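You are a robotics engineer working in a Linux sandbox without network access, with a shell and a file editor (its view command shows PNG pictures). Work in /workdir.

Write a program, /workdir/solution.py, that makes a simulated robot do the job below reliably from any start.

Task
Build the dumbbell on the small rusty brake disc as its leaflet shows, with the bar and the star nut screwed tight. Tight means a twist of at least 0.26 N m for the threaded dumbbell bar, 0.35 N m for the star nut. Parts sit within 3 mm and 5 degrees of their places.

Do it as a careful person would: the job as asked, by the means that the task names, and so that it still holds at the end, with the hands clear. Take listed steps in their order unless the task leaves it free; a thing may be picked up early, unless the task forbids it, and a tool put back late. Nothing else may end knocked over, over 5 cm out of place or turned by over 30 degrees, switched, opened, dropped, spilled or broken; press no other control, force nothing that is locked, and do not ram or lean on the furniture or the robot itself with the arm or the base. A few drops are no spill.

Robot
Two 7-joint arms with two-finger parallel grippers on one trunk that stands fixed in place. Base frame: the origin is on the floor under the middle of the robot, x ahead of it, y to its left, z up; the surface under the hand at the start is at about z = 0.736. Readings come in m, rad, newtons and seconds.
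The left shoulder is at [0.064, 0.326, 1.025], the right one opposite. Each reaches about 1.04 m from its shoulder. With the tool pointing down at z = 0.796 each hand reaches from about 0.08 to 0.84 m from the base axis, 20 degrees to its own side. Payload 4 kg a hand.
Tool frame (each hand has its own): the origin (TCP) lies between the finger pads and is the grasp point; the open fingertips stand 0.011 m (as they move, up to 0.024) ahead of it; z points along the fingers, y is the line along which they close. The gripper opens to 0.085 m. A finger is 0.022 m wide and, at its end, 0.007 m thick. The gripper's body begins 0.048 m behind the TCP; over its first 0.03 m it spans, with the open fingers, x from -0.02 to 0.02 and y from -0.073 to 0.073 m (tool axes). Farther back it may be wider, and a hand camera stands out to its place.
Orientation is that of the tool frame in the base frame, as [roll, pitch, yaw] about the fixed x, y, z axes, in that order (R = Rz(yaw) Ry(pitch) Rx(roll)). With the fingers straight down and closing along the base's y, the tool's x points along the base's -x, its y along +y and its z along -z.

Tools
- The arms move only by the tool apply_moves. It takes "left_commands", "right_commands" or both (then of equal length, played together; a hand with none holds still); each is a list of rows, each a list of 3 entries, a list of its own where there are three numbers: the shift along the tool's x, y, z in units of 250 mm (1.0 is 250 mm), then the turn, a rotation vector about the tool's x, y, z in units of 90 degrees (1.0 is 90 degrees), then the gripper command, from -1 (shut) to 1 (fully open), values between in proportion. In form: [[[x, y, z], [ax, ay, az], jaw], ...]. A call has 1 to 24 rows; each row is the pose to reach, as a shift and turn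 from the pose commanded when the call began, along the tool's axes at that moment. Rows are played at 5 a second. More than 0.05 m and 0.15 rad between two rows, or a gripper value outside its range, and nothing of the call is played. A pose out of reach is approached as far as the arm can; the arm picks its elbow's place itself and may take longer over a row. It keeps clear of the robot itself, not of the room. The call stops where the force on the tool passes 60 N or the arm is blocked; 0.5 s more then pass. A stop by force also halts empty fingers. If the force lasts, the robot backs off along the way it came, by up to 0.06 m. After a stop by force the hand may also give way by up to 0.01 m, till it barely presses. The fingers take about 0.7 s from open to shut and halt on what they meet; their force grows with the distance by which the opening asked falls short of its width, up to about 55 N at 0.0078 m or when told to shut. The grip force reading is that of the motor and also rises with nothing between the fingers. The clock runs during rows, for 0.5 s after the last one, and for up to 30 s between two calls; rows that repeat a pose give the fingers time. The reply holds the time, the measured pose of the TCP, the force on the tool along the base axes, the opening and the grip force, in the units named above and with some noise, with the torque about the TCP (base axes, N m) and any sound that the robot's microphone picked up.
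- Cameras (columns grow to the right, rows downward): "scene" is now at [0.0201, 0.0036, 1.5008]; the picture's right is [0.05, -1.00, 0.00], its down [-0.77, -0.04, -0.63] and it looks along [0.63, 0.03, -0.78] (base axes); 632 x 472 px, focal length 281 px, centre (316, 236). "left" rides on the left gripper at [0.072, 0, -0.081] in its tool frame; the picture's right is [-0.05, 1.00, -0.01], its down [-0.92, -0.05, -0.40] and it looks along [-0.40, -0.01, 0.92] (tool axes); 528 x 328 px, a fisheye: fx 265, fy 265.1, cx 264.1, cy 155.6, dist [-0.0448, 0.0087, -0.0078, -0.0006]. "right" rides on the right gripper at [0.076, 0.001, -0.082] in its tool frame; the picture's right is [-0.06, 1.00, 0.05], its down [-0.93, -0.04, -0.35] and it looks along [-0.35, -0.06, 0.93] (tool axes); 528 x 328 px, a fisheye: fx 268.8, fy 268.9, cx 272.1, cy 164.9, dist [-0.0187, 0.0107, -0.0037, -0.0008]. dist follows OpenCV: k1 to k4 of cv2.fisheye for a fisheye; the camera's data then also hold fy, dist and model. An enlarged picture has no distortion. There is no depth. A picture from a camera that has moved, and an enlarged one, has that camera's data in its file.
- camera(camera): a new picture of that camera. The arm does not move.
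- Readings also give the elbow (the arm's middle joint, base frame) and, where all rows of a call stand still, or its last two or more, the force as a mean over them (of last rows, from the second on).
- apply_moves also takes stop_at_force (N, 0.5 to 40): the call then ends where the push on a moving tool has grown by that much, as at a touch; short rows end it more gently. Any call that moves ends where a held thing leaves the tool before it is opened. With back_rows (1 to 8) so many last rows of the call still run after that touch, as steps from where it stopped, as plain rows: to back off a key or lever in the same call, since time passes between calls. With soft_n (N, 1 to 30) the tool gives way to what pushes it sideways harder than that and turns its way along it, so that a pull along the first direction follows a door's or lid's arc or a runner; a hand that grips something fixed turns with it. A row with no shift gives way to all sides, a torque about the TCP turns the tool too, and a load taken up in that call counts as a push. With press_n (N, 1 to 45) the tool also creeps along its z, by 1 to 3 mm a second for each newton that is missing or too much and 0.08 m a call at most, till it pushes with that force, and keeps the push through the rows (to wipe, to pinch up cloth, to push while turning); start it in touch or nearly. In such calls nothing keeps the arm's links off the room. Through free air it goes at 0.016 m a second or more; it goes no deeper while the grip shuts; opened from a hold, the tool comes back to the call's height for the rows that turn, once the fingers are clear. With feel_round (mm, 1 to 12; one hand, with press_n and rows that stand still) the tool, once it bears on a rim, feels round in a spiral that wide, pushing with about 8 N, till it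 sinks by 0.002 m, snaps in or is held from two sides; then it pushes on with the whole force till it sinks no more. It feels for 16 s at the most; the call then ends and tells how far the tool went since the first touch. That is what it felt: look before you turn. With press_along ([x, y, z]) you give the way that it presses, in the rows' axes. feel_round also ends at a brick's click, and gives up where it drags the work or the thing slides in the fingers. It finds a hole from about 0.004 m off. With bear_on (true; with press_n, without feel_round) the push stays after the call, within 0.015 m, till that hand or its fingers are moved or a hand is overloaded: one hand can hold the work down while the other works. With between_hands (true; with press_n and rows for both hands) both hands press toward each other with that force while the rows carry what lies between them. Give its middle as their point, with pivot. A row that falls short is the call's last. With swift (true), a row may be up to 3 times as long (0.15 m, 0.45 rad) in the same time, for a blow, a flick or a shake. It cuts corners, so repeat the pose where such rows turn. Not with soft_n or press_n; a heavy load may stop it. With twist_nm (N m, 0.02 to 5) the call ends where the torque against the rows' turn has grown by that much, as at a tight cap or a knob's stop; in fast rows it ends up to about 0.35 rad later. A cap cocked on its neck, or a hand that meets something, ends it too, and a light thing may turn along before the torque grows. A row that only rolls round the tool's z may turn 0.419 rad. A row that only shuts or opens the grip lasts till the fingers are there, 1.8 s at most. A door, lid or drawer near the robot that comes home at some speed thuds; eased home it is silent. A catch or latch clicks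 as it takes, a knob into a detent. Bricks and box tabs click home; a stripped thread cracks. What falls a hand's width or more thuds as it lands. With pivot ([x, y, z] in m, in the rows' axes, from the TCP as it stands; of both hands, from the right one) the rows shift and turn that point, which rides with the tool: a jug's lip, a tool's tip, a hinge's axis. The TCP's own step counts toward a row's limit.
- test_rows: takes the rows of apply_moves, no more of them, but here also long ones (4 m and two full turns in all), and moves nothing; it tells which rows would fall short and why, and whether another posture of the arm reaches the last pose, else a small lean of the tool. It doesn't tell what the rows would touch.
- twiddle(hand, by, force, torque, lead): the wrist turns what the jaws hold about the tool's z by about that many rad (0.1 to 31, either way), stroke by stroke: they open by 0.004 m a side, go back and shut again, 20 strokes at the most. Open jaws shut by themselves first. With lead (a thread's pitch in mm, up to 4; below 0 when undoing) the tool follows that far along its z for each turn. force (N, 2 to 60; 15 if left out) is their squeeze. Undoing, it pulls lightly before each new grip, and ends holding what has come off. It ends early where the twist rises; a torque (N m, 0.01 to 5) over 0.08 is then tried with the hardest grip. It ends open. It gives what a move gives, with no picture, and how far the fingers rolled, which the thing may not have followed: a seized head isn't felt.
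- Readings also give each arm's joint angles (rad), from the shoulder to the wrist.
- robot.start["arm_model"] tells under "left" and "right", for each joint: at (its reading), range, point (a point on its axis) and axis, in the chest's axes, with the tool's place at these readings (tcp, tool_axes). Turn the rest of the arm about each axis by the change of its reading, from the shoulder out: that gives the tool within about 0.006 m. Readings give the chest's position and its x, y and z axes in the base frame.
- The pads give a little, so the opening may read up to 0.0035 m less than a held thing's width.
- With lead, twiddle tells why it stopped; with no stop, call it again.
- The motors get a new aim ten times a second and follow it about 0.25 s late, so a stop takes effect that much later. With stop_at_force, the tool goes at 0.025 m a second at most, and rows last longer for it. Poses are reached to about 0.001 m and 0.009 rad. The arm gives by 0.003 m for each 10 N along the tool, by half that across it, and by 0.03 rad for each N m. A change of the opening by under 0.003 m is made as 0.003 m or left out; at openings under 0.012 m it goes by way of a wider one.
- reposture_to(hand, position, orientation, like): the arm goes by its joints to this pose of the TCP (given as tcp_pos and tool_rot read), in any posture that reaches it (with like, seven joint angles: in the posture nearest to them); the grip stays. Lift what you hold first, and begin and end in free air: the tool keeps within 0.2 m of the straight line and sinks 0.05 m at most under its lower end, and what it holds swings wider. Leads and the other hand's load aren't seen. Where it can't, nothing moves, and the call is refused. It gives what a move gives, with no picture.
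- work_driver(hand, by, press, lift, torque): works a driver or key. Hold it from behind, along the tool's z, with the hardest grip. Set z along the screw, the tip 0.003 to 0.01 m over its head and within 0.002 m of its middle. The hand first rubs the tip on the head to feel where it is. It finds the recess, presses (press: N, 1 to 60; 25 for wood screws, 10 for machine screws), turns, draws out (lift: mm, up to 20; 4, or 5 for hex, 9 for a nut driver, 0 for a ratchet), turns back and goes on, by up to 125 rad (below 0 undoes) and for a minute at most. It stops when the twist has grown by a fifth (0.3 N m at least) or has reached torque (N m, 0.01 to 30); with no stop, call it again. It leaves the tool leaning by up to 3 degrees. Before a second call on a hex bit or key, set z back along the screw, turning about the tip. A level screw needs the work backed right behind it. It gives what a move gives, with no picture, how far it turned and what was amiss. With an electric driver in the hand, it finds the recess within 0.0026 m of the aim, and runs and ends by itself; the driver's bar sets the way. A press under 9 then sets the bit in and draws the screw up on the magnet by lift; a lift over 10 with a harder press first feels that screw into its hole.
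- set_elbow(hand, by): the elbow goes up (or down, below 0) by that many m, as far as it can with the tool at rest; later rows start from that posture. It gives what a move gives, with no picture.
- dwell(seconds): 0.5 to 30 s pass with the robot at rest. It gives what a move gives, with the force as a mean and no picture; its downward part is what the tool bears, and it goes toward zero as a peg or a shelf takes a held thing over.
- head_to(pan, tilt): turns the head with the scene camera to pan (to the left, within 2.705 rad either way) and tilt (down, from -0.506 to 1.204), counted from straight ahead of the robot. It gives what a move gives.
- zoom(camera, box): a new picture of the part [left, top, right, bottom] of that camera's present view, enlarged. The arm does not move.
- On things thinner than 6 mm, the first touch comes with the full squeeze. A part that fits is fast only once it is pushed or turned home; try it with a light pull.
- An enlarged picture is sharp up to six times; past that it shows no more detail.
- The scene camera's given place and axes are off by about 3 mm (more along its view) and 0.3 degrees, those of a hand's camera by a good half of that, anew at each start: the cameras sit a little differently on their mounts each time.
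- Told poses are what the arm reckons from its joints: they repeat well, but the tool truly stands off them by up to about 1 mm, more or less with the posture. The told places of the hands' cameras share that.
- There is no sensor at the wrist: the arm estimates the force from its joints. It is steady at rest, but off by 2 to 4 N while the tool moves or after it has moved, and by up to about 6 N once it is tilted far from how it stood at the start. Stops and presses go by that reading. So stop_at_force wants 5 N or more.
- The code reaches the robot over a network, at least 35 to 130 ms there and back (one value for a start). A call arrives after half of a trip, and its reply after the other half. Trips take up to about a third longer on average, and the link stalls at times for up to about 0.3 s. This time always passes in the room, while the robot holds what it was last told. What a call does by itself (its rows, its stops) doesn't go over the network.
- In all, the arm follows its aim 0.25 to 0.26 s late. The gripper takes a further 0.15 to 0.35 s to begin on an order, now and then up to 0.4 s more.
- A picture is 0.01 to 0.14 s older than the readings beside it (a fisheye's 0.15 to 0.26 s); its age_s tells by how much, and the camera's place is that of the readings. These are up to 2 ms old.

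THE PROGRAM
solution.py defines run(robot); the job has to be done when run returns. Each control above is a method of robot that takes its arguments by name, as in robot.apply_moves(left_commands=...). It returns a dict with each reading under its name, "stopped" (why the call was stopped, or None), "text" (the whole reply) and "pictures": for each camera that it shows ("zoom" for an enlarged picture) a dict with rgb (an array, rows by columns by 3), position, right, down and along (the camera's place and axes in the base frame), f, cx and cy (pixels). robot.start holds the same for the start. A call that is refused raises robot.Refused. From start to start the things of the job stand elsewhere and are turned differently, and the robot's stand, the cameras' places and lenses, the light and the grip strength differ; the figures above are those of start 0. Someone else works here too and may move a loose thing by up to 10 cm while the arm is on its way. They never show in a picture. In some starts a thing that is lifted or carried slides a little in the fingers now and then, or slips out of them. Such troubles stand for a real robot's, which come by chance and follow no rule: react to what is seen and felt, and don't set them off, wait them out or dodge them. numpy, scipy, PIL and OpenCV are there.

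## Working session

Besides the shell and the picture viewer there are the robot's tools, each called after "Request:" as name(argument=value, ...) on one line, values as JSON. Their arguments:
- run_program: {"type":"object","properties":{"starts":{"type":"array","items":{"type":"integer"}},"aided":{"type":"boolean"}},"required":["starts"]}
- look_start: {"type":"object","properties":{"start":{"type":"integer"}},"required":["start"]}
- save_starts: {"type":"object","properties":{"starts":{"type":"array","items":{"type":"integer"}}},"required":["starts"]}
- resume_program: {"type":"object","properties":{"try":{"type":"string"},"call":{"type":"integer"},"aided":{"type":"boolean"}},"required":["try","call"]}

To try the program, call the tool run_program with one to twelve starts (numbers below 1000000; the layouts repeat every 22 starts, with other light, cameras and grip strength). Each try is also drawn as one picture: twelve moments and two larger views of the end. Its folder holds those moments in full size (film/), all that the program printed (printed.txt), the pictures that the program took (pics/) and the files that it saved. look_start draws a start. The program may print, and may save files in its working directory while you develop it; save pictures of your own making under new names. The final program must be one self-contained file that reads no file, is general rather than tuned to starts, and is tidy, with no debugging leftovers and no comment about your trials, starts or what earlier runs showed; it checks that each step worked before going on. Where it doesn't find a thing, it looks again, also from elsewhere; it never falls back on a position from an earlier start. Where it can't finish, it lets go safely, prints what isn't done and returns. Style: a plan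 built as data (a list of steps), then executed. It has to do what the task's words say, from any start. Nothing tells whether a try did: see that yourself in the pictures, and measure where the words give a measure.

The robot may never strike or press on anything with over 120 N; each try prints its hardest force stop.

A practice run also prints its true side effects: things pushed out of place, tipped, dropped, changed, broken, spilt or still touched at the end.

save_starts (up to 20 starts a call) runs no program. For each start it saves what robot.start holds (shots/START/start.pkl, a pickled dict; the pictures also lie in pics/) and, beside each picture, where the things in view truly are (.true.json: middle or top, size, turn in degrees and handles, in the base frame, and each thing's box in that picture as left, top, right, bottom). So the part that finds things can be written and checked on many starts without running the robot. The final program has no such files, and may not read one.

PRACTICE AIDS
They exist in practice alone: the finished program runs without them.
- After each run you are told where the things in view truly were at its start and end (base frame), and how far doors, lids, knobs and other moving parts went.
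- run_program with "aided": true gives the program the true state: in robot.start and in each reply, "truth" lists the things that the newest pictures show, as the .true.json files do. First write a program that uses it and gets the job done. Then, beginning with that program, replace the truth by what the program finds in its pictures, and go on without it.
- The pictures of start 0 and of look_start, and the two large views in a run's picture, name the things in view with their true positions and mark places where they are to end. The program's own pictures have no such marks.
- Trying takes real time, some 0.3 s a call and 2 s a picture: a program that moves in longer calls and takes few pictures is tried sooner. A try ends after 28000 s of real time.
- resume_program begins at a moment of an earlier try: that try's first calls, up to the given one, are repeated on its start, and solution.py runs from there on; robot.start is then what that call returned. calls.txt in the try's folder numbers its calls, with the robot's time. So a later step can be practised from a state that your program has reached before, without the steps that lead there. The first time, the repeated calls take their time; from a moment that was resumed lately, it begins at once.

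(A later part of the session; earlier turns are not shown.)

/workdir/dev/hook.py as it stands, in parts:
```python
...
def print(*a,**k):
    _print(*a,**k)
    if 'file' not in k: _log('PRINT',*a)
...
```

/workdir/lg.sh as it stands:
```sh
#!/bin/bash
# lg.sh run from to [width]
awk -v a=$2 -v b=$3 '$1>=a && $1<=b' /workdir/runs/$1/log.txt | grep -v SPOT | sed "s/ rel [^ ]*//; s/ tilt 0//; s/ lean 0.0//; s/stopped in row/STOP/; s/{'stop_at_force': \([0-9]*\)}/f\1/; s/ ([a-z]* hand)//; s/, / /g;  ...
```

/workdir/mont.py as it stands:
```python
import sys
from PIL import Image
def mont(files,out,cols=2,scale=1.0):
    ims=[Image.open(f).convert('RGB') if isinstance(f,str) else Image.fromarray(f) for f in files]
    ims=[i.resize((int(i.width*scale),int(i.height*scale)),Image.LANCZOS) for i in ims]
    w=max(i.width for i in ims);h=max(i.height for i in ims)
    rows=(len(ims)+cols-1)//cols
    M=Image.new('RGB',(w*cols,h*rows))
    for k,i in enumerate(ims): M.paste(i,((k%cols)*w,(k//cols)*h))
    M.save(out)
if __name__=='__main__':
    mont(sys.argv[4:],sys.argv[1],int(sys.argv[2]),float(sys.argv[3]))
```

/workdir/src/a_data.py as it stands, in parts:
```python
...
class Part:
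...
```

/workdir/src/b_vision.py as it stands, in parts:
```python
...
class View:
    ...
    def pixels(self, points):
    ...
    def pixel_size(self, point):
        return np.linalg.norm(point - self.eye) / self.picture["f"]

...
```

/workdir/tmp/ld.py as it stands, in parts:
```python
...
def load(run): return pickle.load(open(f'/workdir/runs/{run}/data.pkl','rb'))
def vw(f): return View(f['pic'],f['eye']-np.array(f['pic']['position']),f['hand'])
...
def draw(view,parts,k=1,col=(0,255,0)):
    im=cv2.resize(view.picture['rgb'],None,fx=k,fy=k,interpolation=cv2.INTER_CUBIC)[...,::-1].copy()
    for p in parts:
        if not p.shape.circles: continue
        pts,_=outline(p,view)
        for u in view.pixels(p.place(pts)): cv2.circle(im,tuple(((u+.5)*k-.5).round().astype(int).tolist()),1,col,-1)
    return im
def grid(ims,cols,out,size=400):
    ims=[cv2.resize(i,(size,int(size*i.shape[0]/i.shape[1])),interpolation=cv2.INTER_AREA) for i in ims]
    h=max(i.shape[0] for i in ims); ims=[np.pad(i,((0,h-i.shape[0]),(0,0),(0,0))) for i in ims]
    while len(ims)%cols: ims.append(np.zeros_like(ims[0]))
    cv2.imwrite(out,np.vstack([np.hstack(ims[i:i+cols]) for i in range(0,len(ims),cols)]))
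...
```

Request:
run_program(starts=[7,31,26,2,22,8,45,47,49,50], aided=true)

```text
start 7: the program ran to its end; ended at 832 s after 465 calls; force stops 0; side effects: none; picture: runs/021_start7/film.png
truly, at the start (base frame, m): rusty dumbbell disc middle [0.593, -0.045, 0.762], turned -79.0 degrees; timing sprocket middle [0.438, -0.025, 0.759], turned -87.0 degrees; hand guard middle [0.583, -0.222, 0.753], turned -100.0 degrees; dumbbell grip middle [0.486, -0.138, 0.797], turned -110.0 degrees; hand guard middle [0.688, -0.296, 0.753], turned -73.0 degrees; timing sprocket middle [0.469, -0.23, 0.759], turned -125.0 degrees; grey dumbbell disc middle [0.524, 0.163, 0.771], turned -116.0 degrees; thick brass washer middle [0.486, -0.343, 0.752], turned -96.0 degrees; threaded dumbbell bar middle [0.679, 0.179, 0.888], turned -69.0 degrees; star nut middle [0.773, 0.271, 0.757], turned -66.0 degrees; bar block middle [0.679, 0.179, 0.762], turned -103.0 degrees; white spacer middle [0.507, 0.441, 0.751], turned -106.0 degrees; black pulley wheel middle [0.625, 0.443, 0.757], turned -147.0 degrees; long steel sleeve middle [0.754, 0.393, 0.767], turned -66.0 degrees
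truly, at the end (base frame, m): rusty dumbbell disc middle [0.592, -0.046, 0.762], turned -86.0 degrees; timing sprocket middle [0.438, -0.025, 0.759], turned -87.0 degrees; hand guard middle [0.58, -0.121, 0.782], turned -85.0 degrees; dumbbell grip middle [0.593, -0.046, 0.853], turned -107.0 degrees; hand guard middle [0.592, -0.045, 0.798], turned -6.0 degrees; timing sprocket middle [0.592, -0.045, 0.781], turned -78.0 degrees; grey dumbbell disc middle [0.524, 0.163, 0.771], turned -116.0 degrees; thick brass washer middle [0.486, -0.343, 0.752], turned -96.0 degrees; threaded dumbbell bar middle [0.592, -0.046, 0.877], turned -57.0 degrees; star nut middle [0.773, 0.271, 0.757], turned -66.0 degrees; white spacer middle [0.507, 0.441, 0.751], turned -106.0 degrees; black pulley wheel middle [0.625, 0.443, 0.757], turned -147.0 degrees; white spacer middle [0.55, 0.542, 0.751], turned -123.0 degrees; black heat shield middle [0.542, -0.613, 0.768], turned -89.0 degrees; long steel sleeve middle [0.754, 0.393, 0.767], turned -66.0 degrees; white gas diffuser middle [0.59, -0.612, 0.77], turned -89.0 degrees
fit bar: dropped on purpose
screw bar: the bar does not get tight
fit sprocket: dropped on purpose
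fit guard: dropped on purpose
fit grip: dropped on purpose
fit guard: no hand can take the guard without touching something else
fit guard: no hand can take the guard without touching something else
fit guard: no hand can take the guard without touching something else
fit guard: no hand can take the guard without touching something else
fit guard: no hand can take the guard without touching something else
fit guard: no hand can take the guard without touching something else
fit guard: no hand can take the guard without touching something else
fit guard: no hand can take the guard without touching something else
Not done: fit guard, fit sprocket, fit grey disc, fit washer, fit star nut, screw star nut

start 31: the program ran to its end; ended at 350 s after 180 calls; force stops 0; side effects: none; picture: runs/021_start31/film.png
truly, at the start (base frame, m): rusty dumbbell disc middle [0.587, -0.012, 0.745], turned -76.0 degrees; timing sprocket middle [0.469, -0.151, 0.743], turned -104.0 degrees; hand guard middle [0.78, -0.219, 0.737], turned -59.0 degrees; dumbbell grip middle [0.71, -0.178, 0.782], turned -80.0 degrees; hand guard middle [0.646, -0.268, 0.737], turned -58.0 degrees; timing sprocket middle [0.557, -0.173, 0.743], turned -96.0 degrees; grey dumbbell disc middle [0.468, 0.179, 0.755], turned -71.0 degrees; thick brass washer middle [0.698, -0.385, 0.735], turned -53.0 degrees; threaded dumbbell bar middle [0.76, -0.019, 0.873], turned 151.0 degrees; star nut middle [0.659, 0.249, 0.741], turned -70.0 degrees; white spacer middle [0.464, 0.356, 0.736], turned -93.0 degrees
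truly, at the end (base frame, m): rusty dumbbell disc middle [0.587, -0.011, 0.745], turned -77.0 degrees; timing sprocket middle [0.549, -0.023, 0.77], turned -112.0 degrees; hand guard middle [0.78, -0.219, 0.737], turned -59.0 degrees; dumbbell grip middle [0.71, -0.178, 0.782], turned -80.0 degrees; hand guard middle [0.646, -0.268, 0.737], turned -58.0 degrees; timing sprocket middle [0.557, -0.173, 0.743], turned -96.0 degrees; grey dumbbell disc middle [0.468, 0.179, 0.755], turned -71.0 degrees; thick brass washer middle [0.698, -0.385, 0.735], turned -53.0 degrees; threaded dumbbell bar middle [0.587, -0.011, 0.863], turned -73.0 degrees; star nut middle [0.659, 0.249, 0.741], turned -70.0 degrees; long steel sleeve middle [0.61, 0.397, 0.751], turned -45.0 degrees; black pulley wheel middle [0.535, 0.415, 0.74], turned -50.0 degrees; white spacer middle [0.464, 0.356, 0.736], turned -93.0 degrees; white spacer middle [0.432, 0.441, 0.736], turned -41.0 degrees; yellow cheek plate middle [0.603, 0.563, 0.748], turned -70.0 degrees
fit sprocket: dropped on purpose
fit sprocket: no hand can take the sprocket without touching something else
fit sprocket: no hand can take the sprocket without touching something else
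fit sprocket: no hand can take the sprocket without touching something else
fit sprocket: no hand can take the sprocket without touching something else
fit sprocket: no hand can take the sprocket without touching something else
fit sprocket: no hand can take the sprocket without touching something else
fit sprocket: no hand can take the sprocket without touching something else
Not done: fit sprocket, fit guard, fit grip, fit guard, fit sprocket, fit grey disc, fit washer, fit star nut, screw star nut

start 26: the program ran to its end; ended at 623 s after 357 calls; force stops 0; side effects: none; picture: runs/021_start26/film.png
truly, at the start (base frame, m): rusty dumbbell disc middle [0.566, 0.038, 0.756], turned -62.0 degrees; timing sprocket middle [0.545, -0.123, 0.753], turned -73.0 degrees; hand guard middle [0.738, -0.121, 0.748], turned -98.0 degrees; dumbbell grip middle [0.684, -0.092, 0.791], turned -81.0 degrees; hand guard middle [0.754, -0.234, 0.748], turned -78.0 degrees; timing sprocket middle [0.532, -0.212, 0.753], turned -92.0 degrees; grey dumbbell disc middle [0.533, 0.218, 0.765], turned -87.0 degrees; thick brass washer middle [0.444, -0.197, 0.746], turned -95.0 degrees; threaded dumbbell bar middle [0.767, 0.059, 0.88], turned -72.0 degrees; star nut middle [0.582, 0.378, 0.751], turned -87.0 degrees
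truly, at the end (base frame, m): rusty dumbbell disc middle [0.571, 0.045, 0.756], turned -64.0 degrees; timing sprocket middle [0.571, 0.046, 0.775], turned -68.0 degrees; hand guard middle [0.571, 0.045, 0.901], turned -74.0 degrees; dumbbell grip middle [0.571, 0.046, 0.847], turned -68.0 degrees; hand guard middle [0.571, 0.046, 0.792], turned 32.0 degrees; timing sprocket middle [0.479, -0.003, 0.768], turned -100.0 degrees; grey dumbbell disc middle [0.533, 0.218, 0.765], turned -87.0 degrees; thick brass washer middle [0.444, -0.197, 0.746], turned -95.0 degrees; threaded dumbbell bar middle [0.571, 0.045, 0.87], turned 4.0 degrees; star nut middle [0.582, 0.378, 0.751], turned -87.0 degrees; white spacer middle [0.426, 0.527, 0.746], turned -138.0 degrees; black pulley wheel middle [0.499, 0.533, 0.751], turned -47.0 degrees
fit sprocket: dropped on purpose
fit guard: dropped on purpose
fit sprocket: the sprocket is not where it was expected
fit sprocket: no hand can take the sprocket without touching something else
fit sprocket: no hand can take the sprocket without touching something else
fit sprocket: no hand can take the sprocket without touching something else
fit sprocket: no hand can take the sprocket without touching something else
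fit sprocket: no hand can take the sprocket without touching something else
fit sprocket: no hand can take the sprocket without touching something else
fit sprocket: no hand can take the sprocket without touching something else
Not done: fit sprocket, fit grey disc, fit washer, fit star nut, screw star nut

start 2: the program ran to its end; ended at 1133 s after 632 calls; force stops 1, the hardest at 60 N; side effects: db nut was dropped, not set down; picture: runs/021_start2/film.png
truly, at the start (base frame, m): rusty dumbbell disc middle [0.51, 0.062, 0.756], turned -90.0 degrees; timing sprocket middle [0.478, -0.074, 0.753], turned -89.0 degrees; hand guard middle [0.69, -0.075, 0.747], turned -93.0 degrees; dumbbell grip middle [0.587, -0.115, 0.795], turned -98.0 degrees; hand guard middle [0.686, -0.226, 0.747], turned -84.0 degrees; timing sprocket middle [0.363, -0.063, 0.753], turned -100.0 degrees; grey dumbbell disc middle [0.454, 0.302, 0.767], turned -118.0 degrees; thick brass washer middle [0.59, -0.192, 0.745], turned -96.0 degrees; threaded dumbbell bar middle [0.666, 0.23, 0.894], turned 51.0 degrees; star nut middle [0.609, 0.377, 0.751], turned -98.0 degrees; bar block middle [0.666, 0.23, 0.756], turned -126.0 degrees
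truly, at the end (base frame, m): rusty dumbbell disc middle [0.506, 0.066, 0.756], turned -91.0 degrees; timing sprocket middle [0.506, 0.067, 0.777], turned -101.0 degrees; hand guard middle [0.506, 0.066, 0.796], turned -85.0 degrees; dumbbell grip middle [0.506, 0.067, 0.856], turned 75.0 degrees; hand guard middle [0.506, 0.067, 0.917], turned -25.0 degrees; timing sprocket middle [0.506, 0.066, 0.936], turned -111.0 degrees; grey dumbbell disc middle [0.506, 0.067, 0.965], turned -128.0 degrees; thick brass washer middle [0.506, 0.066, 0.995], turned -76.0 degrees; threaded dumbbell bar middle [0.506, 0.066, 0.882], turned 26.0 degrees; star nut middle [0.498, 0.124, 0.98], turned -107.0 degrees; white spacer middle [0.444, 0.495, 0.745], turned -119.0 degrees; long steel sleeve middle [0.577, 0.489, 0.76], turned -41.0 degrees
fit bar: dropped on purpose
fit guard: the left hand did not get there (stopped in row 6 (left hand): the force on the tool passed its limit at 60 N (the readings are from after the stop); the commanded pose is now the measured one)
fit grip: dropped on purpose
fit grip: the grip is not where it was expected
fit grip: the right hand did not get there (stopped in row 8 (right hand): the held thing left the tool; the commanded pose is now the measured one)
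fit washer: dropped on purpose
fit star nut: dropped on purpose
fit star nut: no hand can take the star nut without touching something else
fit star nut: no hand can take the star nut without touching something else
fit star nut: no hand can take the star nut without touching something else
fit star nut: no hand can take the star nut without touching something else
fit star nut: no hand can take the star nut without touching something else
fit star nut: no hand can take the star nut without touching something else
fit star nut: no hand can take the star nut without touching something else
Not done: fit star nut, screw star nut

start 22: the program ran to its end; ended at 832 s after 307 calls; force stops 0; side effects: none; picture: runs/021_start22/film.png
truly, at the start (base frame, m): rusty dumbbell disc middle [0.542, 0.055, 0.752], turned -78.0 degrees; timing sprocket middle [0.454, -0.088, 0.748], turned -90.0 degrees; hand guard middle [0.608, -0.125, 0.742], turned -83.0 degrees; dumbbell grip middle [0.743, 0.052, 0.791], turned -135.0 degrees; hand guard middle [0.455, -0.279, 0.742], turned -58.0 degrees; timing sprocket middle [0.425, -0.199, 0.748], turned -64.0 degrees; grey dumbbell disc middle [0.48, 0.278, 0.762], turned -119.0 degrees; thick brass washer middle [0.705, -0.238, 0.741], turned -68.0 degrees; threaded dumbbell bar middle [0.706, 0.248, 0.891], turned 31.0 degrees; star nut middle [0.735, 0.349, 0.746], turned -105.0 degrees
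truly, at the end (base frame, m): rusty dumbbell disc middle [0.542, 0.055, 0.752], turned -77.0 degrees; timing sprocket middle [0.454, -0.088, 0.748], turned -90.0 degrees; hand guard middle [0.608, -0.125, 0.742], turned -83.0 degrees; dumbbell grip middle [0.743, 0.052, 0.791], turned -135.0 degrees; hand guard middle [0.455, -0.279, 0.742], turned -58.0 degrees; timing sprocket middle [0.425, -0.199, 0.748], turned -64.0 degrees; grey dumbbell disc middle [0.48, 0.278, 0.762], turned -119.0 degrees; thick brass washer middle [0.705, -0.238, 0.741], turned -68.0 degrees; threaded dumbbell bar middle [0.71, 0.247, 0.873], turned 35.0 degrees; star nut middle [0.748, 0.373, 0.746], turned -45.0 degrees; white spacer middle [0.455, 0.492, 0.74], turned -69.0 degrees; black heat shield middle [0.637, -0.548, 0.756], turned -85.0 degrees; white gas diffuser middle [0.686, -0.544, 0.759], turned -85.0 degrees; white spacer middle [0.442, 0.57, 0.74], turned -110.0 degrees
fit bar: dropped on purpose
fit bar: the bar tip is not where it was expected
fit bar: the bar tip is not where it was expected
fit bar: the bar tip is not where it was expected
fit bar: the bar tip is not where it was expected
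fit bar: the bar tip is not where it was expected
fit bar: the bar tip is not where it was expected
fit bar: the bar tip is not where it was expected
Not done: fit bar, screw bar, fit sprocket, fit guard, fit grip, fit guard, fit sprocket, fit grey disc, fit washer, fit star nut, screw star nut

start 8: the program ran to its end; ended at 1722 s after 898 calls; force stops 0; side effects: none; picture: runs/021_start8/film.png
truly, at the start (base frame, m): rusty dumbbell disc middle [0.505, 0.002, 0.754], turned -103.0 degrees; timing sprocket middle [0.499, -0.172, 0.751], turned -98.0 degrees; hand guard middle [0.673, -0.213, 0.745], turned -83.0 degrees; dumbbell grip middle [0.671, -0.094, 0.789], turned -79.0 degrees; hand guard middle [0.576, -0.272, 0.745], turned -102.0 degrees; timing sprocket middle [0.432, -0.223, 0.751], turned -114.0 degrees; grey dumbbell disc middle [0.528, 0.183, 0.763], turned -90.0 degrees; thick brass washer middle [0.543, -0.333, 0.744], turned -73.0 degrees; threaded dumbbell bar middle [0.705, 0.115, 0.88], turned 37.0 degrees; star nut middle [0.758, 0.286, 0.749], turned -140.0 degrees; bar block middle [0.705, 0.115, 0.754], turned -110.0 degrees; long steel sleeve middle [0.606, 0.402, 0.758], turned -138.0 degrees; white spacer middle [0.494, 0.439, 0.744], turned -140.0 degrees; white spacer middle [0.531, 0.53, 0.744], turned -85.0 degrees; black pulley wheel middle [0.632, 0.514, 0.748], turned -53.0 degrees
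truly, at the end (base frame, m): rusty dumbbell disc middle [0.507, 0.002, 0.754], turned -105.0 degrees; timing sprocket middle [0.508, 0.002, 0.773], turned -85.0 degrees; hand guard middle [0.507, 0.002, 0.901], turned -56.0 degrees; dumbbell grip middle [0.507, 0.002, 0.845], turned -47.0 degrees; hand guard middle [0.507, 0.002, 0.79], turned -13.0 degrees; timing sprocket middle [0.507, 0.003, 0.918], turned 158.0 degrees; grey dumbbell disc middle [0.507, 0.003, 0.945], turned -100.0 degrees; thick brass washer middle [0.507, 0.003, 0.973], turned 94.0 degrees; threaded dumbbell bar middle [0.507, 0.002, 0.869], turned -177.0 degrees; star nut middle [0.507, 0.002, 0.987], turned 131.0 degrees; white spacer middle [0.494, 0.439, 0.744], turned -140.0 degrees; long steel sleeve middle [0.606, 0.402, 0.758], turned -138.0 degrees; white spacer middle [0.531, 0.53, 0.744], turned -85.0 degrees
fit sprocket: dropped on purpose
fit guard: dropped on purpose
fit grip: dropped on purpose
fit grip: the right hand did not get there (stopped in row 8 (right hand): the held thing left the tool; the commanded pose is now the measured one)
fit grip: the right hand did not get there (stopped in row 6 (right hand): the held thing left the tool; the commanded pose is now the measured one)
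fit guard: the right hand did not get there (stopped in row 5 (right hand): the held thing left the tool; the commanded pose is now the measured one)
fit guard: the right hand did not get there (stopped in row 8 (right hand): the held thing left the tool; the commanded pose is now the measured one)
fit washer: dropped on purpose
fit washer: the right hand did not get there (stopped in row 5 (right hand): the held thing left the tool; the commanded pose is now the measured one)
fit washer: the fingers did not close on the washer
fit star nut: the left hand did not get there (stopped in row 6 (left hand): the held thing left the tool; the commanded pose is now the measured one)
The dumbbell is built, with the bar and the star nut tight.

start 45: the program ran to its end; ended at 1110 s after 622 calls; force stops 0; side effects: none; picture: runs/021_start45/film.png
truly, at the start (base frame, m): rusty dumbbell disc middle [0.568, 0.025, 0.756], turned -92.0 degrees; timing sprocket middle [0.4, -0.057, 0.753], turned -143.0 degrees; hand guard middle [0.713, -0.19, 0.748], turned -93.0 degrees; dumbbell grip middle [0.609, -0.109, 0.791], turned -116.0 degrees; hand guard middle [0.621, -0.262, 0.748], turned -75.0 degrees; timing sprocket middle [0.488, -0.235, 0.753], turned -104.0 degrees; grey dumbbell disc middle [0.534, 0.241, 0.766], turned -96.0 degrees; thick brass washer middle [0.511, -0.332, 0.747], turned -57.0 degrees; threaded dumbbell bar middle [0.722, 0.135, 0.879], turned -159.0 degrees; star nut middle [0.753, 0.275, 0.752], turned -91.0 degrees; white spacer middle [0.504, 0.449, 0.747], turned -81.0 degrees; bar block middle [0.722, 0.135, 0.756], turned -122.0 degrees; black pulley wheel middle [0.589, 0.48, 0.752], turned -107.0 degrees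; long steel sleeve middle [0.687, 0.465, 0.761], turned -120.0 degrees; white spacer middle [0.543, 0.545, 0.747], turned -61.0 degrees
truly, at the end (base frame, m): rusty dumbbell disc middle [0.509, 0.075, 0.756], turned -100.0 degrees; timing sprocket middle [0.509, 0.075, 0.775], turned 82.0 degrees; hand guard middle [0.509, 0.076, 0.9], turned -63.0 degrees; dumbbell grip middle [0.509, 0.075, 0.846], turned -58.0 degrees; hand guard middle [0.509, 0.075, 0.792], turned -15.0 degrees; timing sprocket middle [0.509, 0.076, 0.916], turned -68.0 degrees; grey dumbbell disc middle [0.509, 0.075, 0.942], turned -107.0 degrees; thick brass washer middle [0.509, 0.075, 0.969], turned -53.0 degrees; threaded dumbbell bar middle [0.509, 0.075, 0.869], turned -37.0 degrees; star nut middle [0.641, 0.379, 0.768], turned -159.0 degrees; white spacer middle [0.504, 0.449, 0.747], turned -81.0 degrees; black pulley wheel middle [0.589, 0.48, 0.752], turned -107.0 degrees; white spacer middle [0.543, 0.545, 0.747], turned -61.0 degrees
find rusty disc: the steadying hand missed the rusty disc's rim
fit sprocket: dropped on purpose
fit grip: the right hand did not get there (stopped in row 4 (right hand): the held thing left the tool; the commanded pose is now the measured one)
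fit sprocket: the right hand did not get there (stopped in row 7 (right hand): the held thing left the tool; the commanded pose is now the measured one)
fit washer: dropped on purpose
fit star nut: dropped on purpose
fit star nut: no hand can take the star nut without touching something else
fit star nut: no hand can take the star nut without touching something else
fit star nut: no hand can take the star nut without touching something else
fit star nut: no hand can take the star nut without touching something else
fit star nut: no hand can take the star nut without touching something else
fit star nut: the fingers met something beside the star nut
fit star nut: no hand can take the star nut without touching something else
Not done: fit star nut, screw star nut

start 47: the program ran to its end; ended at 677 s after 319 calls; force stops 0; side effects: none; picture: runs/021_start47/film.png
truly, at the start (base frame, m): rusty dumbbell disc middle [0.564, 0.028, 0.755], turned -95.0 degrees; timing sprocket middle [0.514, -0.124, 0.752], turned -71.0 degrees; hand guard middle [0.712, -0.137, 0.746], turned -92.0 degrees; dumbbell grip middle [0.72, -0.022, 0.796], turned -46.0 degrees; hand guard middle [0.702, -0.284, 0.746], turned -101.0 degrees; timing sprocket middle [0.431, -0.108, 0.752], turned -65.0 degrees; grey dumbbell disc middle [0.503, 0.265, 0.766], turned -92.0 degrees; thick brass washer middle [0.485, -0.224, 0.744], turned -117.0 degrees; threaded dumbbell bar middle [0.718, 0.127, 0.898], turned 50.0 degrees; star nut middle [0.711, 0.315, 0.75], turned -89.0 degrees; bar block middle [0.718, 0.127, 0.755], turned -73.0 degrees
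truly, at the end (base frame, m): rusty dumbbell disc middle [0.566, 0.034, 0.755], turned -96.0 degrees; timing sprocket middle [0.514, -0.124, 0.752], turned -71.0 degrees; hand guard middle [0.566, 0.035, 0.797], turned -68.0 degrees; dumbbell grip middle [0.794, 0.026, 0.756], turned 170.0 degrees; hand guard middle [0.702, -0.284, 0.746], turned -101.0 degrees; timing sprocket middle [0.566, 0.034, 0.777], turned -79.0 degrees; grey dumbbell disc middle [0.503, 0.265, 0.766], turned -92.0 degrees; thick brass washer middle [0.485, -0.224, 0.744], turned -117.0 degrees; threaded dumbbell bar middle [0.566, 0.034, 0.887], turned -8.0 degrees; star nut middle [0.711, 0.315, 0.75], turned -89.0 degrees; white spacer middle [0.524, 0.478, 0.744], turned -108.0 degrees; white spacer middle [0.498, 0.519, 0.744], turned -77.0 degrees; black pulley wheel middle [0.62, 0.509, 0.749], turned -80.0 degrees
fit grip: dropped on purpose
fit grip: no hand can take the grip without touching something else
fit grip: no hand can take the grip without touching something else
fit grip: no hand can take the grip without touching something else
fit grip: no hand can take the grip without touching something else
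fit grip: no hand can take the grip without touching something else
fit grip: no hand can take the grip without touching something else
fit grip: no hand can take the grip without touching something else
Not done: fit grip, fit guard, fit sprocket, fit grey disc, fit washer, fit star nut, screw star nut

start 49: the program ran to its end; ended at 1154 s after 610 calls; force stops 0; side effects: none; picture: runs/021_start49/film.png
truly, at the start (base frame, m): rusty dumbbell disc middle [0.546, 0.033, 0.756], turned -88.0 degrees; timing sprocket middle [0.496, -0.115, 0.753], turned -83.0 degrees; hand guard middle [0.672, -0.162, 0.747], turned -118.0 degrees; dumbbell grip middle [0.681, -0.048, 0.793], turned -81.0 degrees; hand guard middle [0.583, -0.316, 0.747], turned -71.0 degrees; timing sprocket middle [0.411, -0.174, 0.753], turned -40.0 degrees; grey dumbbell disc middle [0.452, 0.236, 0.766], turned -120.0 degrees; thick brass washer middle [0.475, -0.28, 0.745], turned -61.0 degrees; threaded dumbbell bar middle [0.72, 0.081, 0.888], turned 14.0 degrees; star nut middle [0.67, 0.245, 0.751], turned -75.0 degrees
truly, at the end (base frame, m): rusty dumbbell disc middle [0.548, 0.034, 0.756], turned -91.0 degrees; timing sprocket middle [0.548, 0.034, 0.928], turned -67.0 degrees; hand guard middle [0.548, 0.034, 0.794], turned -141.0 degrees; dumbbell grip middle [0.548, 0.034, 0.852], turned -68.0 degrees; hand guard middle [0.548, 0.033, 0.91], turned -84.0 degrees; timing sprocket middle [0.548, 0.034, 0.776], turned -51.0 degrees; grey dumbbell disc middle [0.548, 0.034, 0.956], turned -129.0 degrees; thick brass washer middle [0.548, 0.034, 0.986], turned -82.0 degrees; threaded dumbbell bar middle [0.548, 0.034, 0.877], turned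 -158.0 degrees; star nut middle [0.548, 0.034, 1.0], turned 172.0 degrees; white spacer middle [0.461, 0.531, 0.745], turned -146.0 degrees; white gas diffuser middle [0.575, -0.582, 0.764], turned -89.0 degrees; black heat shield middle [0.525, -0.582, 0.761], turned -89.0 degrees; gas nozzle middle [0.624, -0.63, 0.794], turned -89.0 degrees; white spacer middle [0.532, 0.525, 0.745], turned -43.0 degrees; brass thumb nut middle [0.482, 0.574, 0.748], turned -37.0 degrees
fit bar: dropped on purpose
fit guard: the right hand did not get there (stopped in row 8 (right hand): the held thing left the tool; the commanded pose is now the measured one)
fit guard: the left hand did not get there (stopped in row 4 (left hand): the held thing left the tool; the commanded pose is now the measured one)
fit grey disc: the left hand did not get there (stopped in row 4 (left hand): the held thing left the tool; the commanded pose is now the measured one)
fit washer: dropped on purpose
screw star nut: it found no way there; nothing moved
The dumbbell is built, with the bar and the star nut tight.

start 50: the program ran to its end; ended at 687 s after 331 calls; force stops 0; side effects: none; picture: runs/021_start50/film.png
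truly, at the start (base frame, m): rusty dumbbell disc middle [0.513, 0.021, 0.759], turned -78.0 degrees; timing sprocket middle [0.486, -0.143, 0.756], turned -91.0 degrees; hand guard middle [0.704, -0.177, 0.75], turned -127.0 degrees; dumbbell grip middle [0.602, -0.114, 0.797], turned -130.0 degrees; hand guard middle [0.573, -0.269, 0.75], turned -110.0 degrees; timing sprocket middle [0.439, -0.233, 0.756], turned -83.0 degrees; grey dumbbell disc middle [0.503, 0.252, 0.769], turned -77.0 degrees; thick brass washer middle [0.393, -0.178, 0.748], turned -88.0 degrees; threaded dumbbell bar middle [0.73, 0.053, 0.892], turned 61.0 degrees; star nut middle [0.719, 0.209, 0.754], turned -79.0 degrees
truly, at the end (base frame, m): rusty dumbbell disc middle [0.515, 0.022, 0.759], turned -80.0 degrees; timing sprocket middle [0.515, 0.022, 0.779], turned -76.0 degrees; hand guard middle [0.704, -0.177, 0.75], turned -127.0 degrees; dumbbell grip middle [0.554, -0.119, 0.759], turned -107.0 degrees; hand guard middle [0.515, 0.022, 0.797], turned -55.0 degrees; timing sprocket middle [0.496, -0.045, 0.786], turned -92.0 degrees; grey dumbbell disc middle [0.503, 0.252, 0.769], turned -77.0 degrees; thick brass washer middle [0.393, -0.178, 0.748], turned -88.0 degrees; threaded dumbbell bar middle [0.515, 0.022, 0.882], turned 89.0 degrees; star nut middle [0.719, 0.209, 0.754], turned -79.0 degrees; white spacer middle [0.488, 0.472, 0.748], turned -66.0 degrees; white spacer middle [0.519, 0.548, 0.748], turned -141.0 degrees
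fit sprocket: dropped on purpose
fit grip: dropped on purpose
fit grip: the grip is not where it was expected
fit grip: no hand can take the grip without touching something else
fit grip: no hand can take the grip without touching something else
fit grip: no hand can take the grip without touching something else
fit grip: no hand can take the grip without touching something else
fit grip: no hand can take the grip without touching something else
fit grip: no hand can take the grip without touching something else
Not done: fit grip, fit guard, fit sprocket, fit grey disc, fit washer, fit star nut, screw star nut
```

```bash
cd /workdir; for r in 7 31 26 2 22 45 47 50 8 49; do echo "== $r"; grep -E "ANY|SETUP" runs/021_start$r/log.txt | awk '!s[$2 $4 substr($6,1,3) substr($7,1,3)]++' | sed "s/, / /g" | cut -c1-150 | head -12; done
```

```text
== 7
268 ANY 4s sprocket 990 [619.4 -196.9 792.0] tilt 74 [0.29 0.25 0.21 0.19] ('err' [-0.6 1.1 15.0] 90)
268 SETUP 0.9s sprocket right [613.9 -206.1 788.8] heading 1.03 0.98 upright to [417.7 -250.9]
== 31
154 ANY 4s sprocket 1199 [515.6 -8.9 769.9] tilt 93 [0.57 0.5 0.38 0.3] ('err' [-33.4 14.1 -0.1] 11)
== 26
331 ANY 6s sprocket 2486 [529.9 49.5 746.2] tilt 98 [0.51 0.47 0.46 0.35] ('err' [-41.1 3.5 -28.8] 0)
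== 2
296 ANY 26s grip 2959 [727.5 -74.4 755.6] tilt 89 [0.7 0.7 0.66 0.66] ('err' [-1.5 0.6 -1.4] 90)
296 SETUP 0.5s grip right [779.4 -90.3 756.9] heading 2.84 0.98 upright to [653.4 -68.6]
352 ANY 22s grip 2266 [613.2 6.6 772.4] tilt 109 [0.7 0.67 0.61 0.43] ('err' [-1.8 -0.4 -2.6] 110)
352 SETUP 0.9s grip right [579.1 44.7 790.4] heading -0.84 1.2 upright to [656.0 -20.4]
531 ANY 4s washer 2035 [515.0 14.9 974.3] tilt 2 [0.6 0.6 0.6 0.59] ('err' [-1.0 -0.1 -0.7] 0)
531 SETUP 1.5s washer left [515.1 14.8 969.7] heading -0.70 0 upright to [416.0 -96.0]
== 22
92 ANY 59s bar 1782 [706.6 266.8 749.6] tilt 86 [0.23 0.23 0.19 0.15] ('err' [-3.4 19.8 -123.4] 0)
99 ANY 35s bar 814 [803.2 289.6 773.3] tilt 101 [0.18 0.18 0.18 0.15] ('err' [93.2 42.6 -99.7] 0)
125 ANY 64s bar 1958 [706.7 267.7 751.0] tilt 86 [0.23 0.19 0.15 0.06] ('err' [-3.3 20.7 -122.0] 0)
227 ANY 49s bar 1507 [611.4 82.8 745.0] tilt 82 [0.19 0.18 0.17 0.11] ('err' [-98.6 -164.2 -128.0] 0)
236 ANY 18s bar 407 [511.4 40.4 794.0] tilt 96 [0.13 0.12 0.11 0.07] ('err' [-198.6 -206.6 -79.0] 0)
274 ANY 51s bar 1562 [574.4 102.5 756.9] tilt 89 [0.18 0.17 0.11 0.08] ('err' [-135.6 -144.5 -116.1] 0)
282 ANY 19s bar 385 [503.3 39.4 780.1] tilt 93 [0.14 0.13 0.12 0.07] ('err' [-206.7 -207.6 -92.9] 0)
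== 45
271 ANY 17s grip 1826 [620.3 -5.6 755.4] tilt 90 [0.73 0.73 0.7 0.7] ('err' [-0.7 -1.6 -1.6] 90)
271 SETUP 0.7s grip left [645.5 36.2 755.3] heading -2.11 0.98 upright to [598.9 -62.3]
533 ANY 2s star nut 275 [680.9 398.3 742.2] tilt 79 [0.52 0.5 0.44 0.39] ('err' [47.9 19.3 -25.8] 90)
546 ANY 2s star nut 275 [670.5 404.3 749.2] tilt 79 [0.54 0.48 0.39 0.36] ('err' [37.5 25.3 -18.8] 90)
558 ANY 2s star nut 231 [673.2 404.0 748.5] tilt 79 [0.53 0.47 0.44 0.39] ('err' [40.2 25.0 -19.5] 90)
570 ANY 2s star nut 253 [670.5 404.3 747.7] tilt 79 [0.54 0.44 0.42 0.39] ('err' [37.5 25.3 -20.3] 90)
594 SETUP 0.2s star nut left [677.1 410.0 750.3] heading -1.45 0.98 upright to [645.9 305.2]
620 ANY 2s star nut 242 [683.6 401.0 734.5] tilt 79 [0.56 0.48 0.44 0.41] ('err' [42.6 22.0 -33.5] 90)
== 47
244 ANY 19s grip 1628 [796.0 23.8 755.4] tilt 89 [0.73 0.69 0.58 0.45] ('err' [2.0 -2.2 -0.6] 90)
== 50
267 ANY 19s grip 1969 [554.4 -118.3 758.3] tilt 89 [0.71 0.7 0.7 0.68] ('err' [0.4 0.7 -0.7] 90)
== 8
224 ANY 5s sprocket 1529 [489.0 -50.3 777.6] tilt 2 [0.48 0.48 0.48 0.46] ('err' [-1.0 -1.3 -1.4] 0)
224 SETUP 1.6s sprocket left [488.7 -50.2 766.4] heading -1.05 -0.3 upright to [389.8 -119.0]
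317 ANY 3s guard 847 [524.1 -88.7 761.1] tilt 54 [0.59 0.59 0.58 0.31] ('err' [-0.9 -1.7 -1.9] 54)
317 SETUP 1.2s guard right [523.4 -84.2 757.8] heading 1.74 -0.6 upright to [544.8 -165.7]
406 ANY 19s grip 2112 [712.5 -122.1 753.2] tilt 91 [0.71 0.71 0.67 0.6] ('err' [-0.5 -2.1 -0.8] 90)
406 SETUP 0.5s grip right [729.9 -169.0 752.1] heading 1.93 0.98 upright to [652.1 -84.4]
435 ANY 14s grip 1595 [703.6 -100.9 752.6] tilt 95 [0.69 0.67 0.66 0.59] ('err' [-0.4 -1.9 -1.4] 90)
435 SETUP 0.7s grip right [714.7 -52.5 748.0] heading 1.34 -0.8 slanted to [558.0 -195.8]
492 ANY 14s grip 1639 [625.5 -194.4 753.3] tilt 90 [0.63 0.62 0.61 0.61] ('err' [-1.5 -2.4 -0.7] 90)
492 SETUP 0.9s grip right [665.0 -163.7 753.7] heading 0.66 -0.8 upright to [557.8 -216.0]
== 49
466 ANY 4s washer 2090 [528.6 -22.1 964.6] tilt 2 [0.63 0.63 0.63 0.63] ('err' [0.6 -0.1 -1.4] 0)
466 SETUP 1.2s washer right [528.8 -22.1 960.2] heading 0.61 0 upright to [492.1 -136.1]
```

```bash
cd /workdir && cat > tmp/va.py <<'E'
# va.py run n ... : draw the any-way fits
exec(open('/workdir/tmp/ld.py').read())
ims=[]
for a in sys.argv[1:]:
    if '_' in a: F=load(a)['any']; continue
    f=[f for f in F if f['n']==int(a)][-1]
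    ims+=[np.clip(draw(vw(v),[Part(**f['res'])])*1.7,0,255).astype('u1') for v in f['views']]
grid(ims,min(4,len(ims)),'/workdir/tmp/a.png',380)
E
python tmp/va.py 021_start7 268 021_start31 154 021_start26 331 021_start45 533
```

```text
(no output)
```

View /workdir/tmp/a.png

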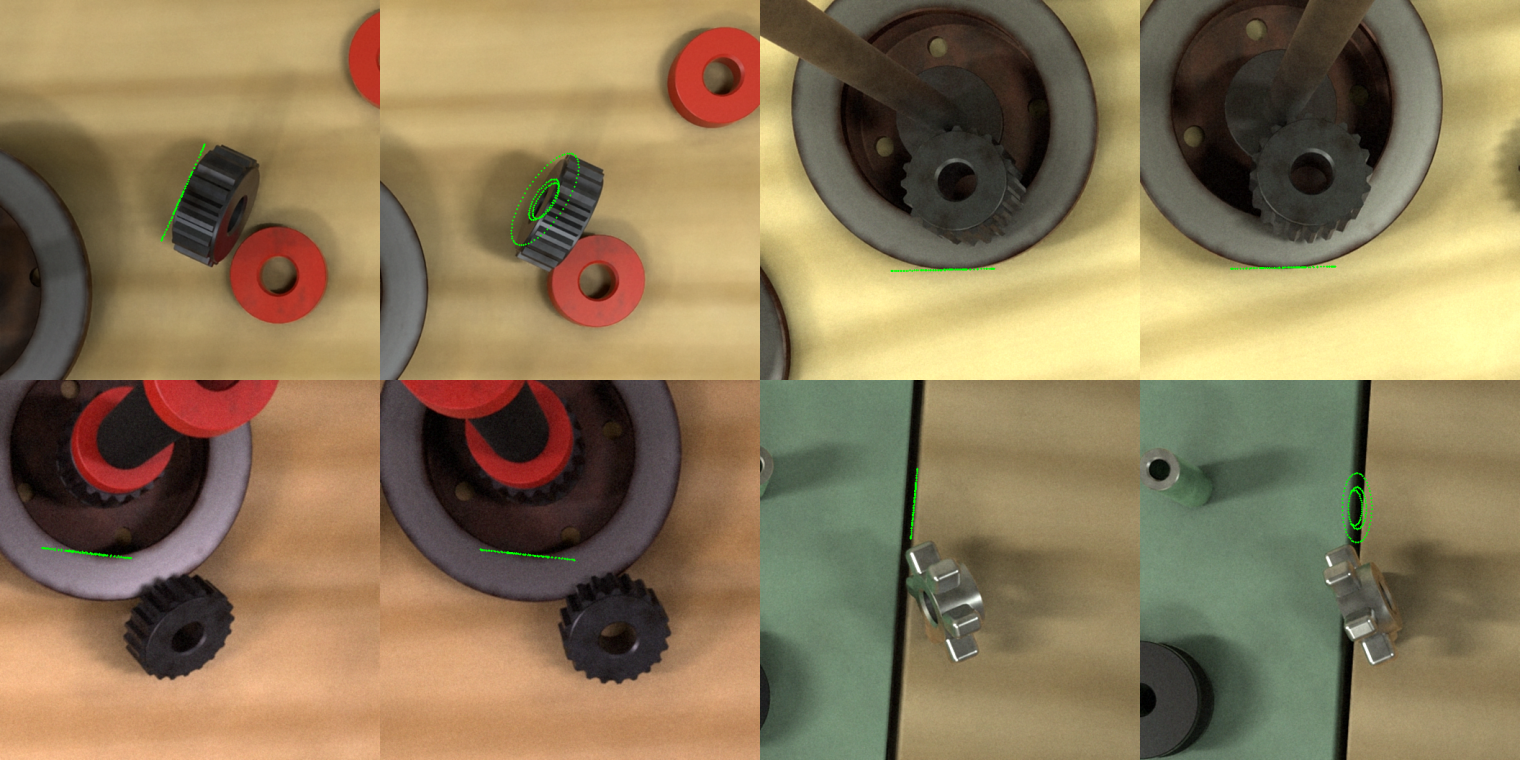

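```bash
cd /workdir && cat > tmp/x.py <<'E'
exec(open('/workdir/tmp/ld.py').read())
F=load('021_start45')['any']; ims=[]
for f in (F[0],F[-1]):
    t=[t for t in f['truth'] if t['name'].startswith('star')][0]; print(t)
    for v in f['views']:
        V=vw(v); c=V.pixels(np.array(t['centre'])); r=int(0.04/V.pixel_size(np.array(t['centre'])))
        ims.append(np.clip(cv2.getRectSubPix(V.picture['rgb'][...,::-1].copy(),(2*r,2*r),tuple(c))*1.8,0,255).astype('u1'))
ims=[cv2.resize(i,(380,380),interpolation=cv2.INTER_CUBIC) for i in ims]
for run,n in (('020_start8',401),('020_start8',476)):
    f=[f for f in load(run)['fits'] if f['n']==n][-1]; ims.append(np.clip(f['pic']['rgb'][...,::-1]*1.6,0,255).astype('u1'))
v=load('020_start8')['views'][1]; ims.append(np.clip(cv2.resize(v['pic']['rgb'][0:220,350:570,::-1],(380,380),interpolation=cv2.INTER_CUBIC)*1.4,0,255).astype('u1'))
f=[f for f in load('021_start49')['fits'] if f['part']['kind']=='star nut'][-1]; ims.append(np.clip(f['pic']['rgb'][...,::-1]*1.6,0,255).astype('u1'))
grid(ims,4,'tmp/a.png',380)
E
python tmp/x.py
```

```text
{'name': 'star nut', 'centre': [0.753, 0.275, 0.752], 'size': [0.054, 0.051, 0.018], 'yaw': -91.0, 'tilt': 0, 'foot_top_z': [0.742, 0.761]}
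{'name': 'star nut', 'centre': [0.641, 0.379, 0.768], 'size': [0.054, 0.051, 0.018], 'yaw': -159.0, 'tilt': 90, 'foot_top_z': [0.742, 0.793]}
```

View /workdir/tmp/a.png

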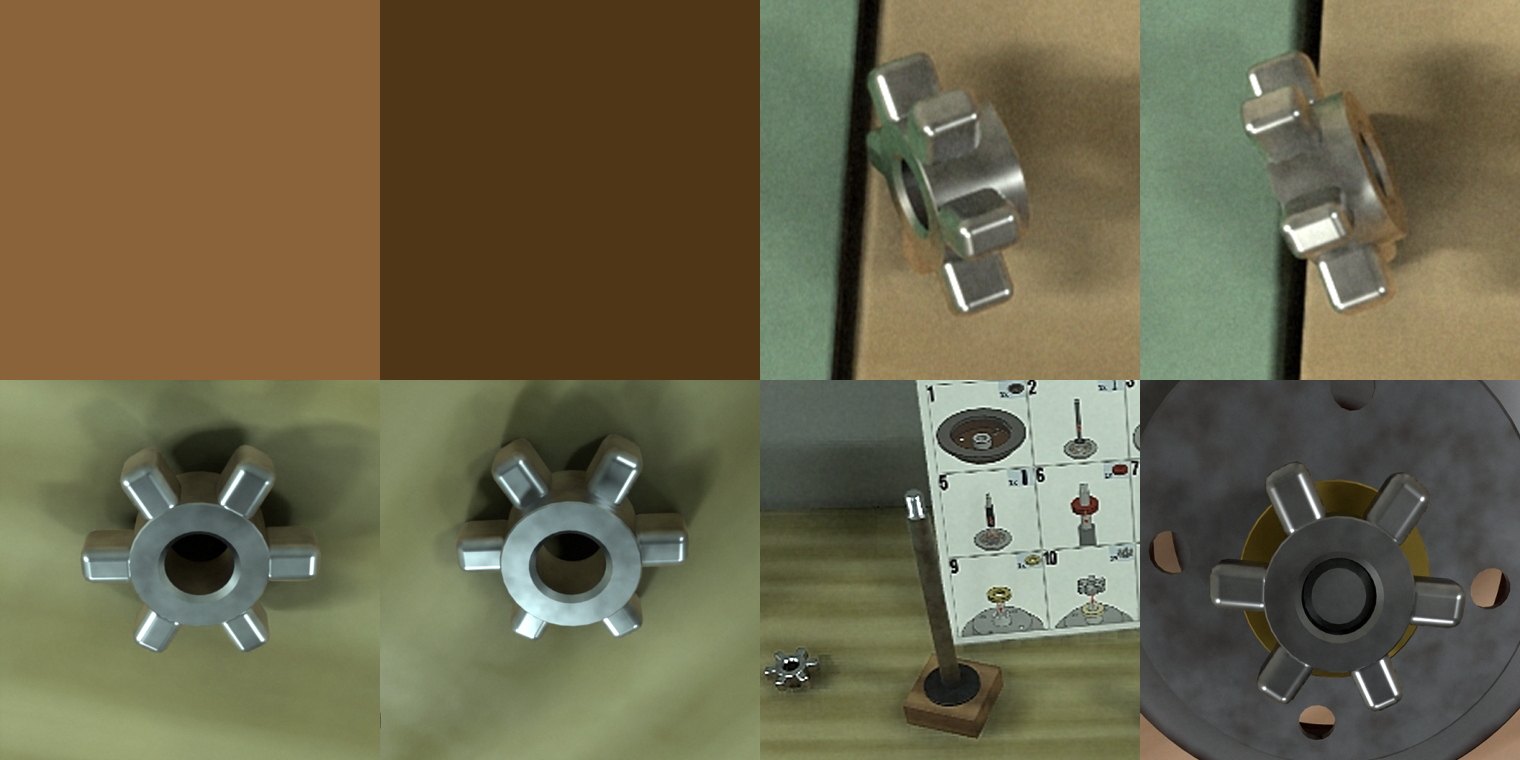

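```bash
cd /workdir; n=$(grep "passed its limit" runs/021_start2/log.txt | head -1 | cut -d' ' -f1); grep JOB runs/021_start2/log.txt | awk -v n=$n '$1<n' | tail -1; ./lg.sh 021_start2 $((n-5)) $((n+3)) 150; echo; grep -E "TIGHTEN|WOUND|PRINT screw" runs/021_start7/log.txt runs/021_start31/log.txt runs/021_start8/log.txt runs/021_start49/log.txt| cut -c10-120; n=$(grep "found no way" runs/021_start49/log.txt | head -1 | cut -d' ' -f1); Q=1 ./lg.sh 021_start49 $((n-5)) $((n+5)) 190; sed -n "$((n-1)),$((n+4))p" runs/021_start49/calls.txt | cut -c1-250
```

```text
179 JOB 0.3s guard left [690.1, -75.8, 741.3] heading -1.22 0.98 slanted to [506.7, 71.9]
191 mv l 365.7 2 f10 [0.6886 -0.0675 0.7623] -1.223 F [4.6 0.3 0.5] Mz -0.67 w 0.0739 0.1 
192 mv l 367.7 2 [0.6884 -0.0675 0.7624] -1.223 F [4.4 0.4 0.7] Mz -0.67 w 0.0552 47.8 
193 mv l 369.9 8 [0.6794 -0.0199 0.9345] -1.222 F [4.5 0.1 -1.4] Mz -0.64 w 0.0552 48.0 
194 mv l 371.7 6 [0.6467 -0.002 1.0695] -1.222 F [4.8 0.2 -1.0] Mz -0.76 w 0.0552 48.6 
195 mv l 373.0 4 [0.6022 0.021 1.0677] -1.206 F [4.1 0.7 -0.7] Mz -0.64 w 0.0552 48.3 
196 mv l 374.7 6 [0.6074 0.0208 0.9611] -1.276 F [5.0 0.5 -1.8] Mz -0.64 w 0.0552 48.1 STOP 6: the force on the tool passed its limit at 60 N (the rea
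197 mv l 375.9 3 [0.6066 0.0194 0.963] -1.276 F [3.6 -0.3 -0.9] Mz -0.47 w 0.0552 47.7 ['stops so far: 1 the hardest at 60 N']
198 mv l 378.2 8 [0.6796 -0.0202 1.0397] -1.219 F [5.6 0.1 -1.9] Mz -0.74 w 0.0552 47.7 ['stops so far: 1 the hardest at 60 N']
199 mv l 380.5 8 [0.6804 -0.0197 0.8127] -1.218 F [4.6 2.1 -0.6] Mz -0.84 w 0.0552 48.3 ['stops so far: 1 the hardest at 60 N']

start7/log.txt:118 TIGHTEN 0.8 idle -0.15 angle 0.45 twist 0.00 rel -79.0/77.0/296.0 grip 69.4
start7/log.txt:138 TIGHTEN 0.8 idle -0.08 angle 0.80 twist 0.25 rel -79.0/151.0/222.0 grip 69.7
start7/log.txt:140 WOUND bar rel -79.0/151.0/222.0
start7/log.txt:173 TIGHTEN 0.6 idle 0.38 angle 0.15 twist 0.00 rel -79.0/143.0/230.0 grip 68.3
start7/log.txt:182 PRINT screw bar: the bar does not get tight
start7/log.txt:204 TIGHTEN 0.8 idle 0.07 angle 0.15 twist 0.00 rel -79.0/64.0/309.0 grip 69.6
start7/log.txt:214 TIGHTEN 0.8 idle 0.12 angle 0.15 twist 0.58 rel -87.0/29.0/352.0 grip 69.5
start7/log.txt:216 WOUND bar rel -87.0/30.0/351.0
start31/log.txt:87 TIGHTEN 0.8 idle 0.11 angle 0.15 twist 0.00 rel -76.0/292.0/74.0 grip 42.2
start31/log.txt:99 TIGHTEN 0.8 idle 0.10 angle 0.30 twist 0.45 rel -77.0/4.0/3.0 grip 41.9
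start31/log.txt:101 WOUND bar rel -77.0/4.0/3.0
start8/log.txt:97 TIGHTEN 0.8 idle -0.18 angle 0.15 twist 0.00 rel -103.0/356.0/327.0 grip 31.6
start8/log.txt:109 TIGHTEN 0.8 idle -0.20 angle 0.40 twist 0.00 rel -102.0/301.0/21.0 grip 31.9
start8/log.txt:118 TIGHTEN 0.8 idle -0.22 angle 0.15 twist 0.00 rel -102.0/288.0/34.0 grip 32.2
start8/log.txt:122 TIGHTEN 0.8 idle -0.22 angle 0.15 twist 0.00 rel -103.0/289.0/34.0 grip 31.5
start8/log.txt:139 TIGHTEN 0.8 idle -0.22 angle 0.80 twist 0.25 rel -103.0/288.0/35.0 grip 31.8
start8/log.txt:141 WOUND bar rel -103.0/288.0/35.0
start8/log.txt:174 TIGHTEN 0.6 idle 0.28 angle 0.15 twist 0.51 rel -105.0/288.0/37.0 grip 30.6
start8/log.txt:887 TIGHTEN 0.8 idle -0.22 angle 0.60 twist 0.64 rel -105.0/288.0/308.0 grip 31.6
start8/log.txt:889 WOUND star nut rel -105.0/288.0/308.0
start49/log.txt:137 TIGHTEN 0.8 idle 0.03 angle 0.80 twist 0.32 rel -88.0/300.0/73.0 grip 33.1
start49/log.txt:139 WOUND bar rel -88.0/300.0/73.0
start49/log.txt:173 TIGHTEN 0.6 idle 0.15 angle 0.25 twist 0.66 rel -91.0/293.0/83.0 grip 32.9
start49/log.txt:540 PRINT screw star nut: it found no way there; nothing moved
start49/log.txt:560 TIGHTEN 0.8 idle -0.03 angle 0.15 twist 0.00 rel -91.0/293.0/171.0 grip 32.8
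start49/log.txt:599 TIGHTEN 0.8 idle -0.00 angle 0.45 twist 0.65 rel -91.0/293.0/330.0 grip 32.1
start49/log.txt:601 WOUND star nut rel -91.0/293.0/330.0
535 mv l 987.8 8 [0.4966 0.1711 1.1025] -0.093 F [-0.8 -0.3 2.5] Mz 0.05 w 0.0765 0.1 q [-0.0 0.4 -0.6 1.2 0.2 1.6 -0.4] 
536 mv l 989.8 6 [0.4404 0.3355 1.1406] -0.028 F [-0.5 0.0 1.3] Mz 0.01 w 0.0765 0.1 q [-0.4 0.2 -0.5 1.4 0.1 1.6 -0.1] 
537 mv l 991.2 4 [0.4193 0.3896 1.1509] 0.002 F [0.7 0.1 0.6] Mz 0.05 w 0.0765 0.1 q [-0.5 0.1 -0.4 1.4 0.1 1.6 0.1] 
539 FIT survey head grey disc m 0.42 moved [1.1 -1.5 0.0] err [-0.2 -0.9 0.6] yaw -129.0
540 PRINT screw star nut: it found no way there; nothing moved
542 FIT survey head grey disc m 0.43 moved [0.0 -0.1 0.0] err [-0.2 -1.0 0.6] yaw -129.0
544 mv r 1005.4 2 [0.5297 -0.3906 1.1505] 0.799 F [0.1 -2.2 0.7] Mz 0.28 w 0.0 26.1 q [-0.7 0.2 -0.0 1.7 2.1 -1.3 -1.3] 
545 mv r 1007.6 8 [0.5051 -0.1176 1.0807] 1.299 F [0.5 -1.9 0.8] Mz 0.21 w 0.0 26.4 q [-0.4 0.3 -0.3 1.9 2.1 -1.0 -1.2] 
539 991.5 s zoom
540 992.2 s zoom
541 992.3 s zoom
542 1003.6 s reposture_to
543 1005.4 s apply_moves
544 1007.6 s apply_moves
```

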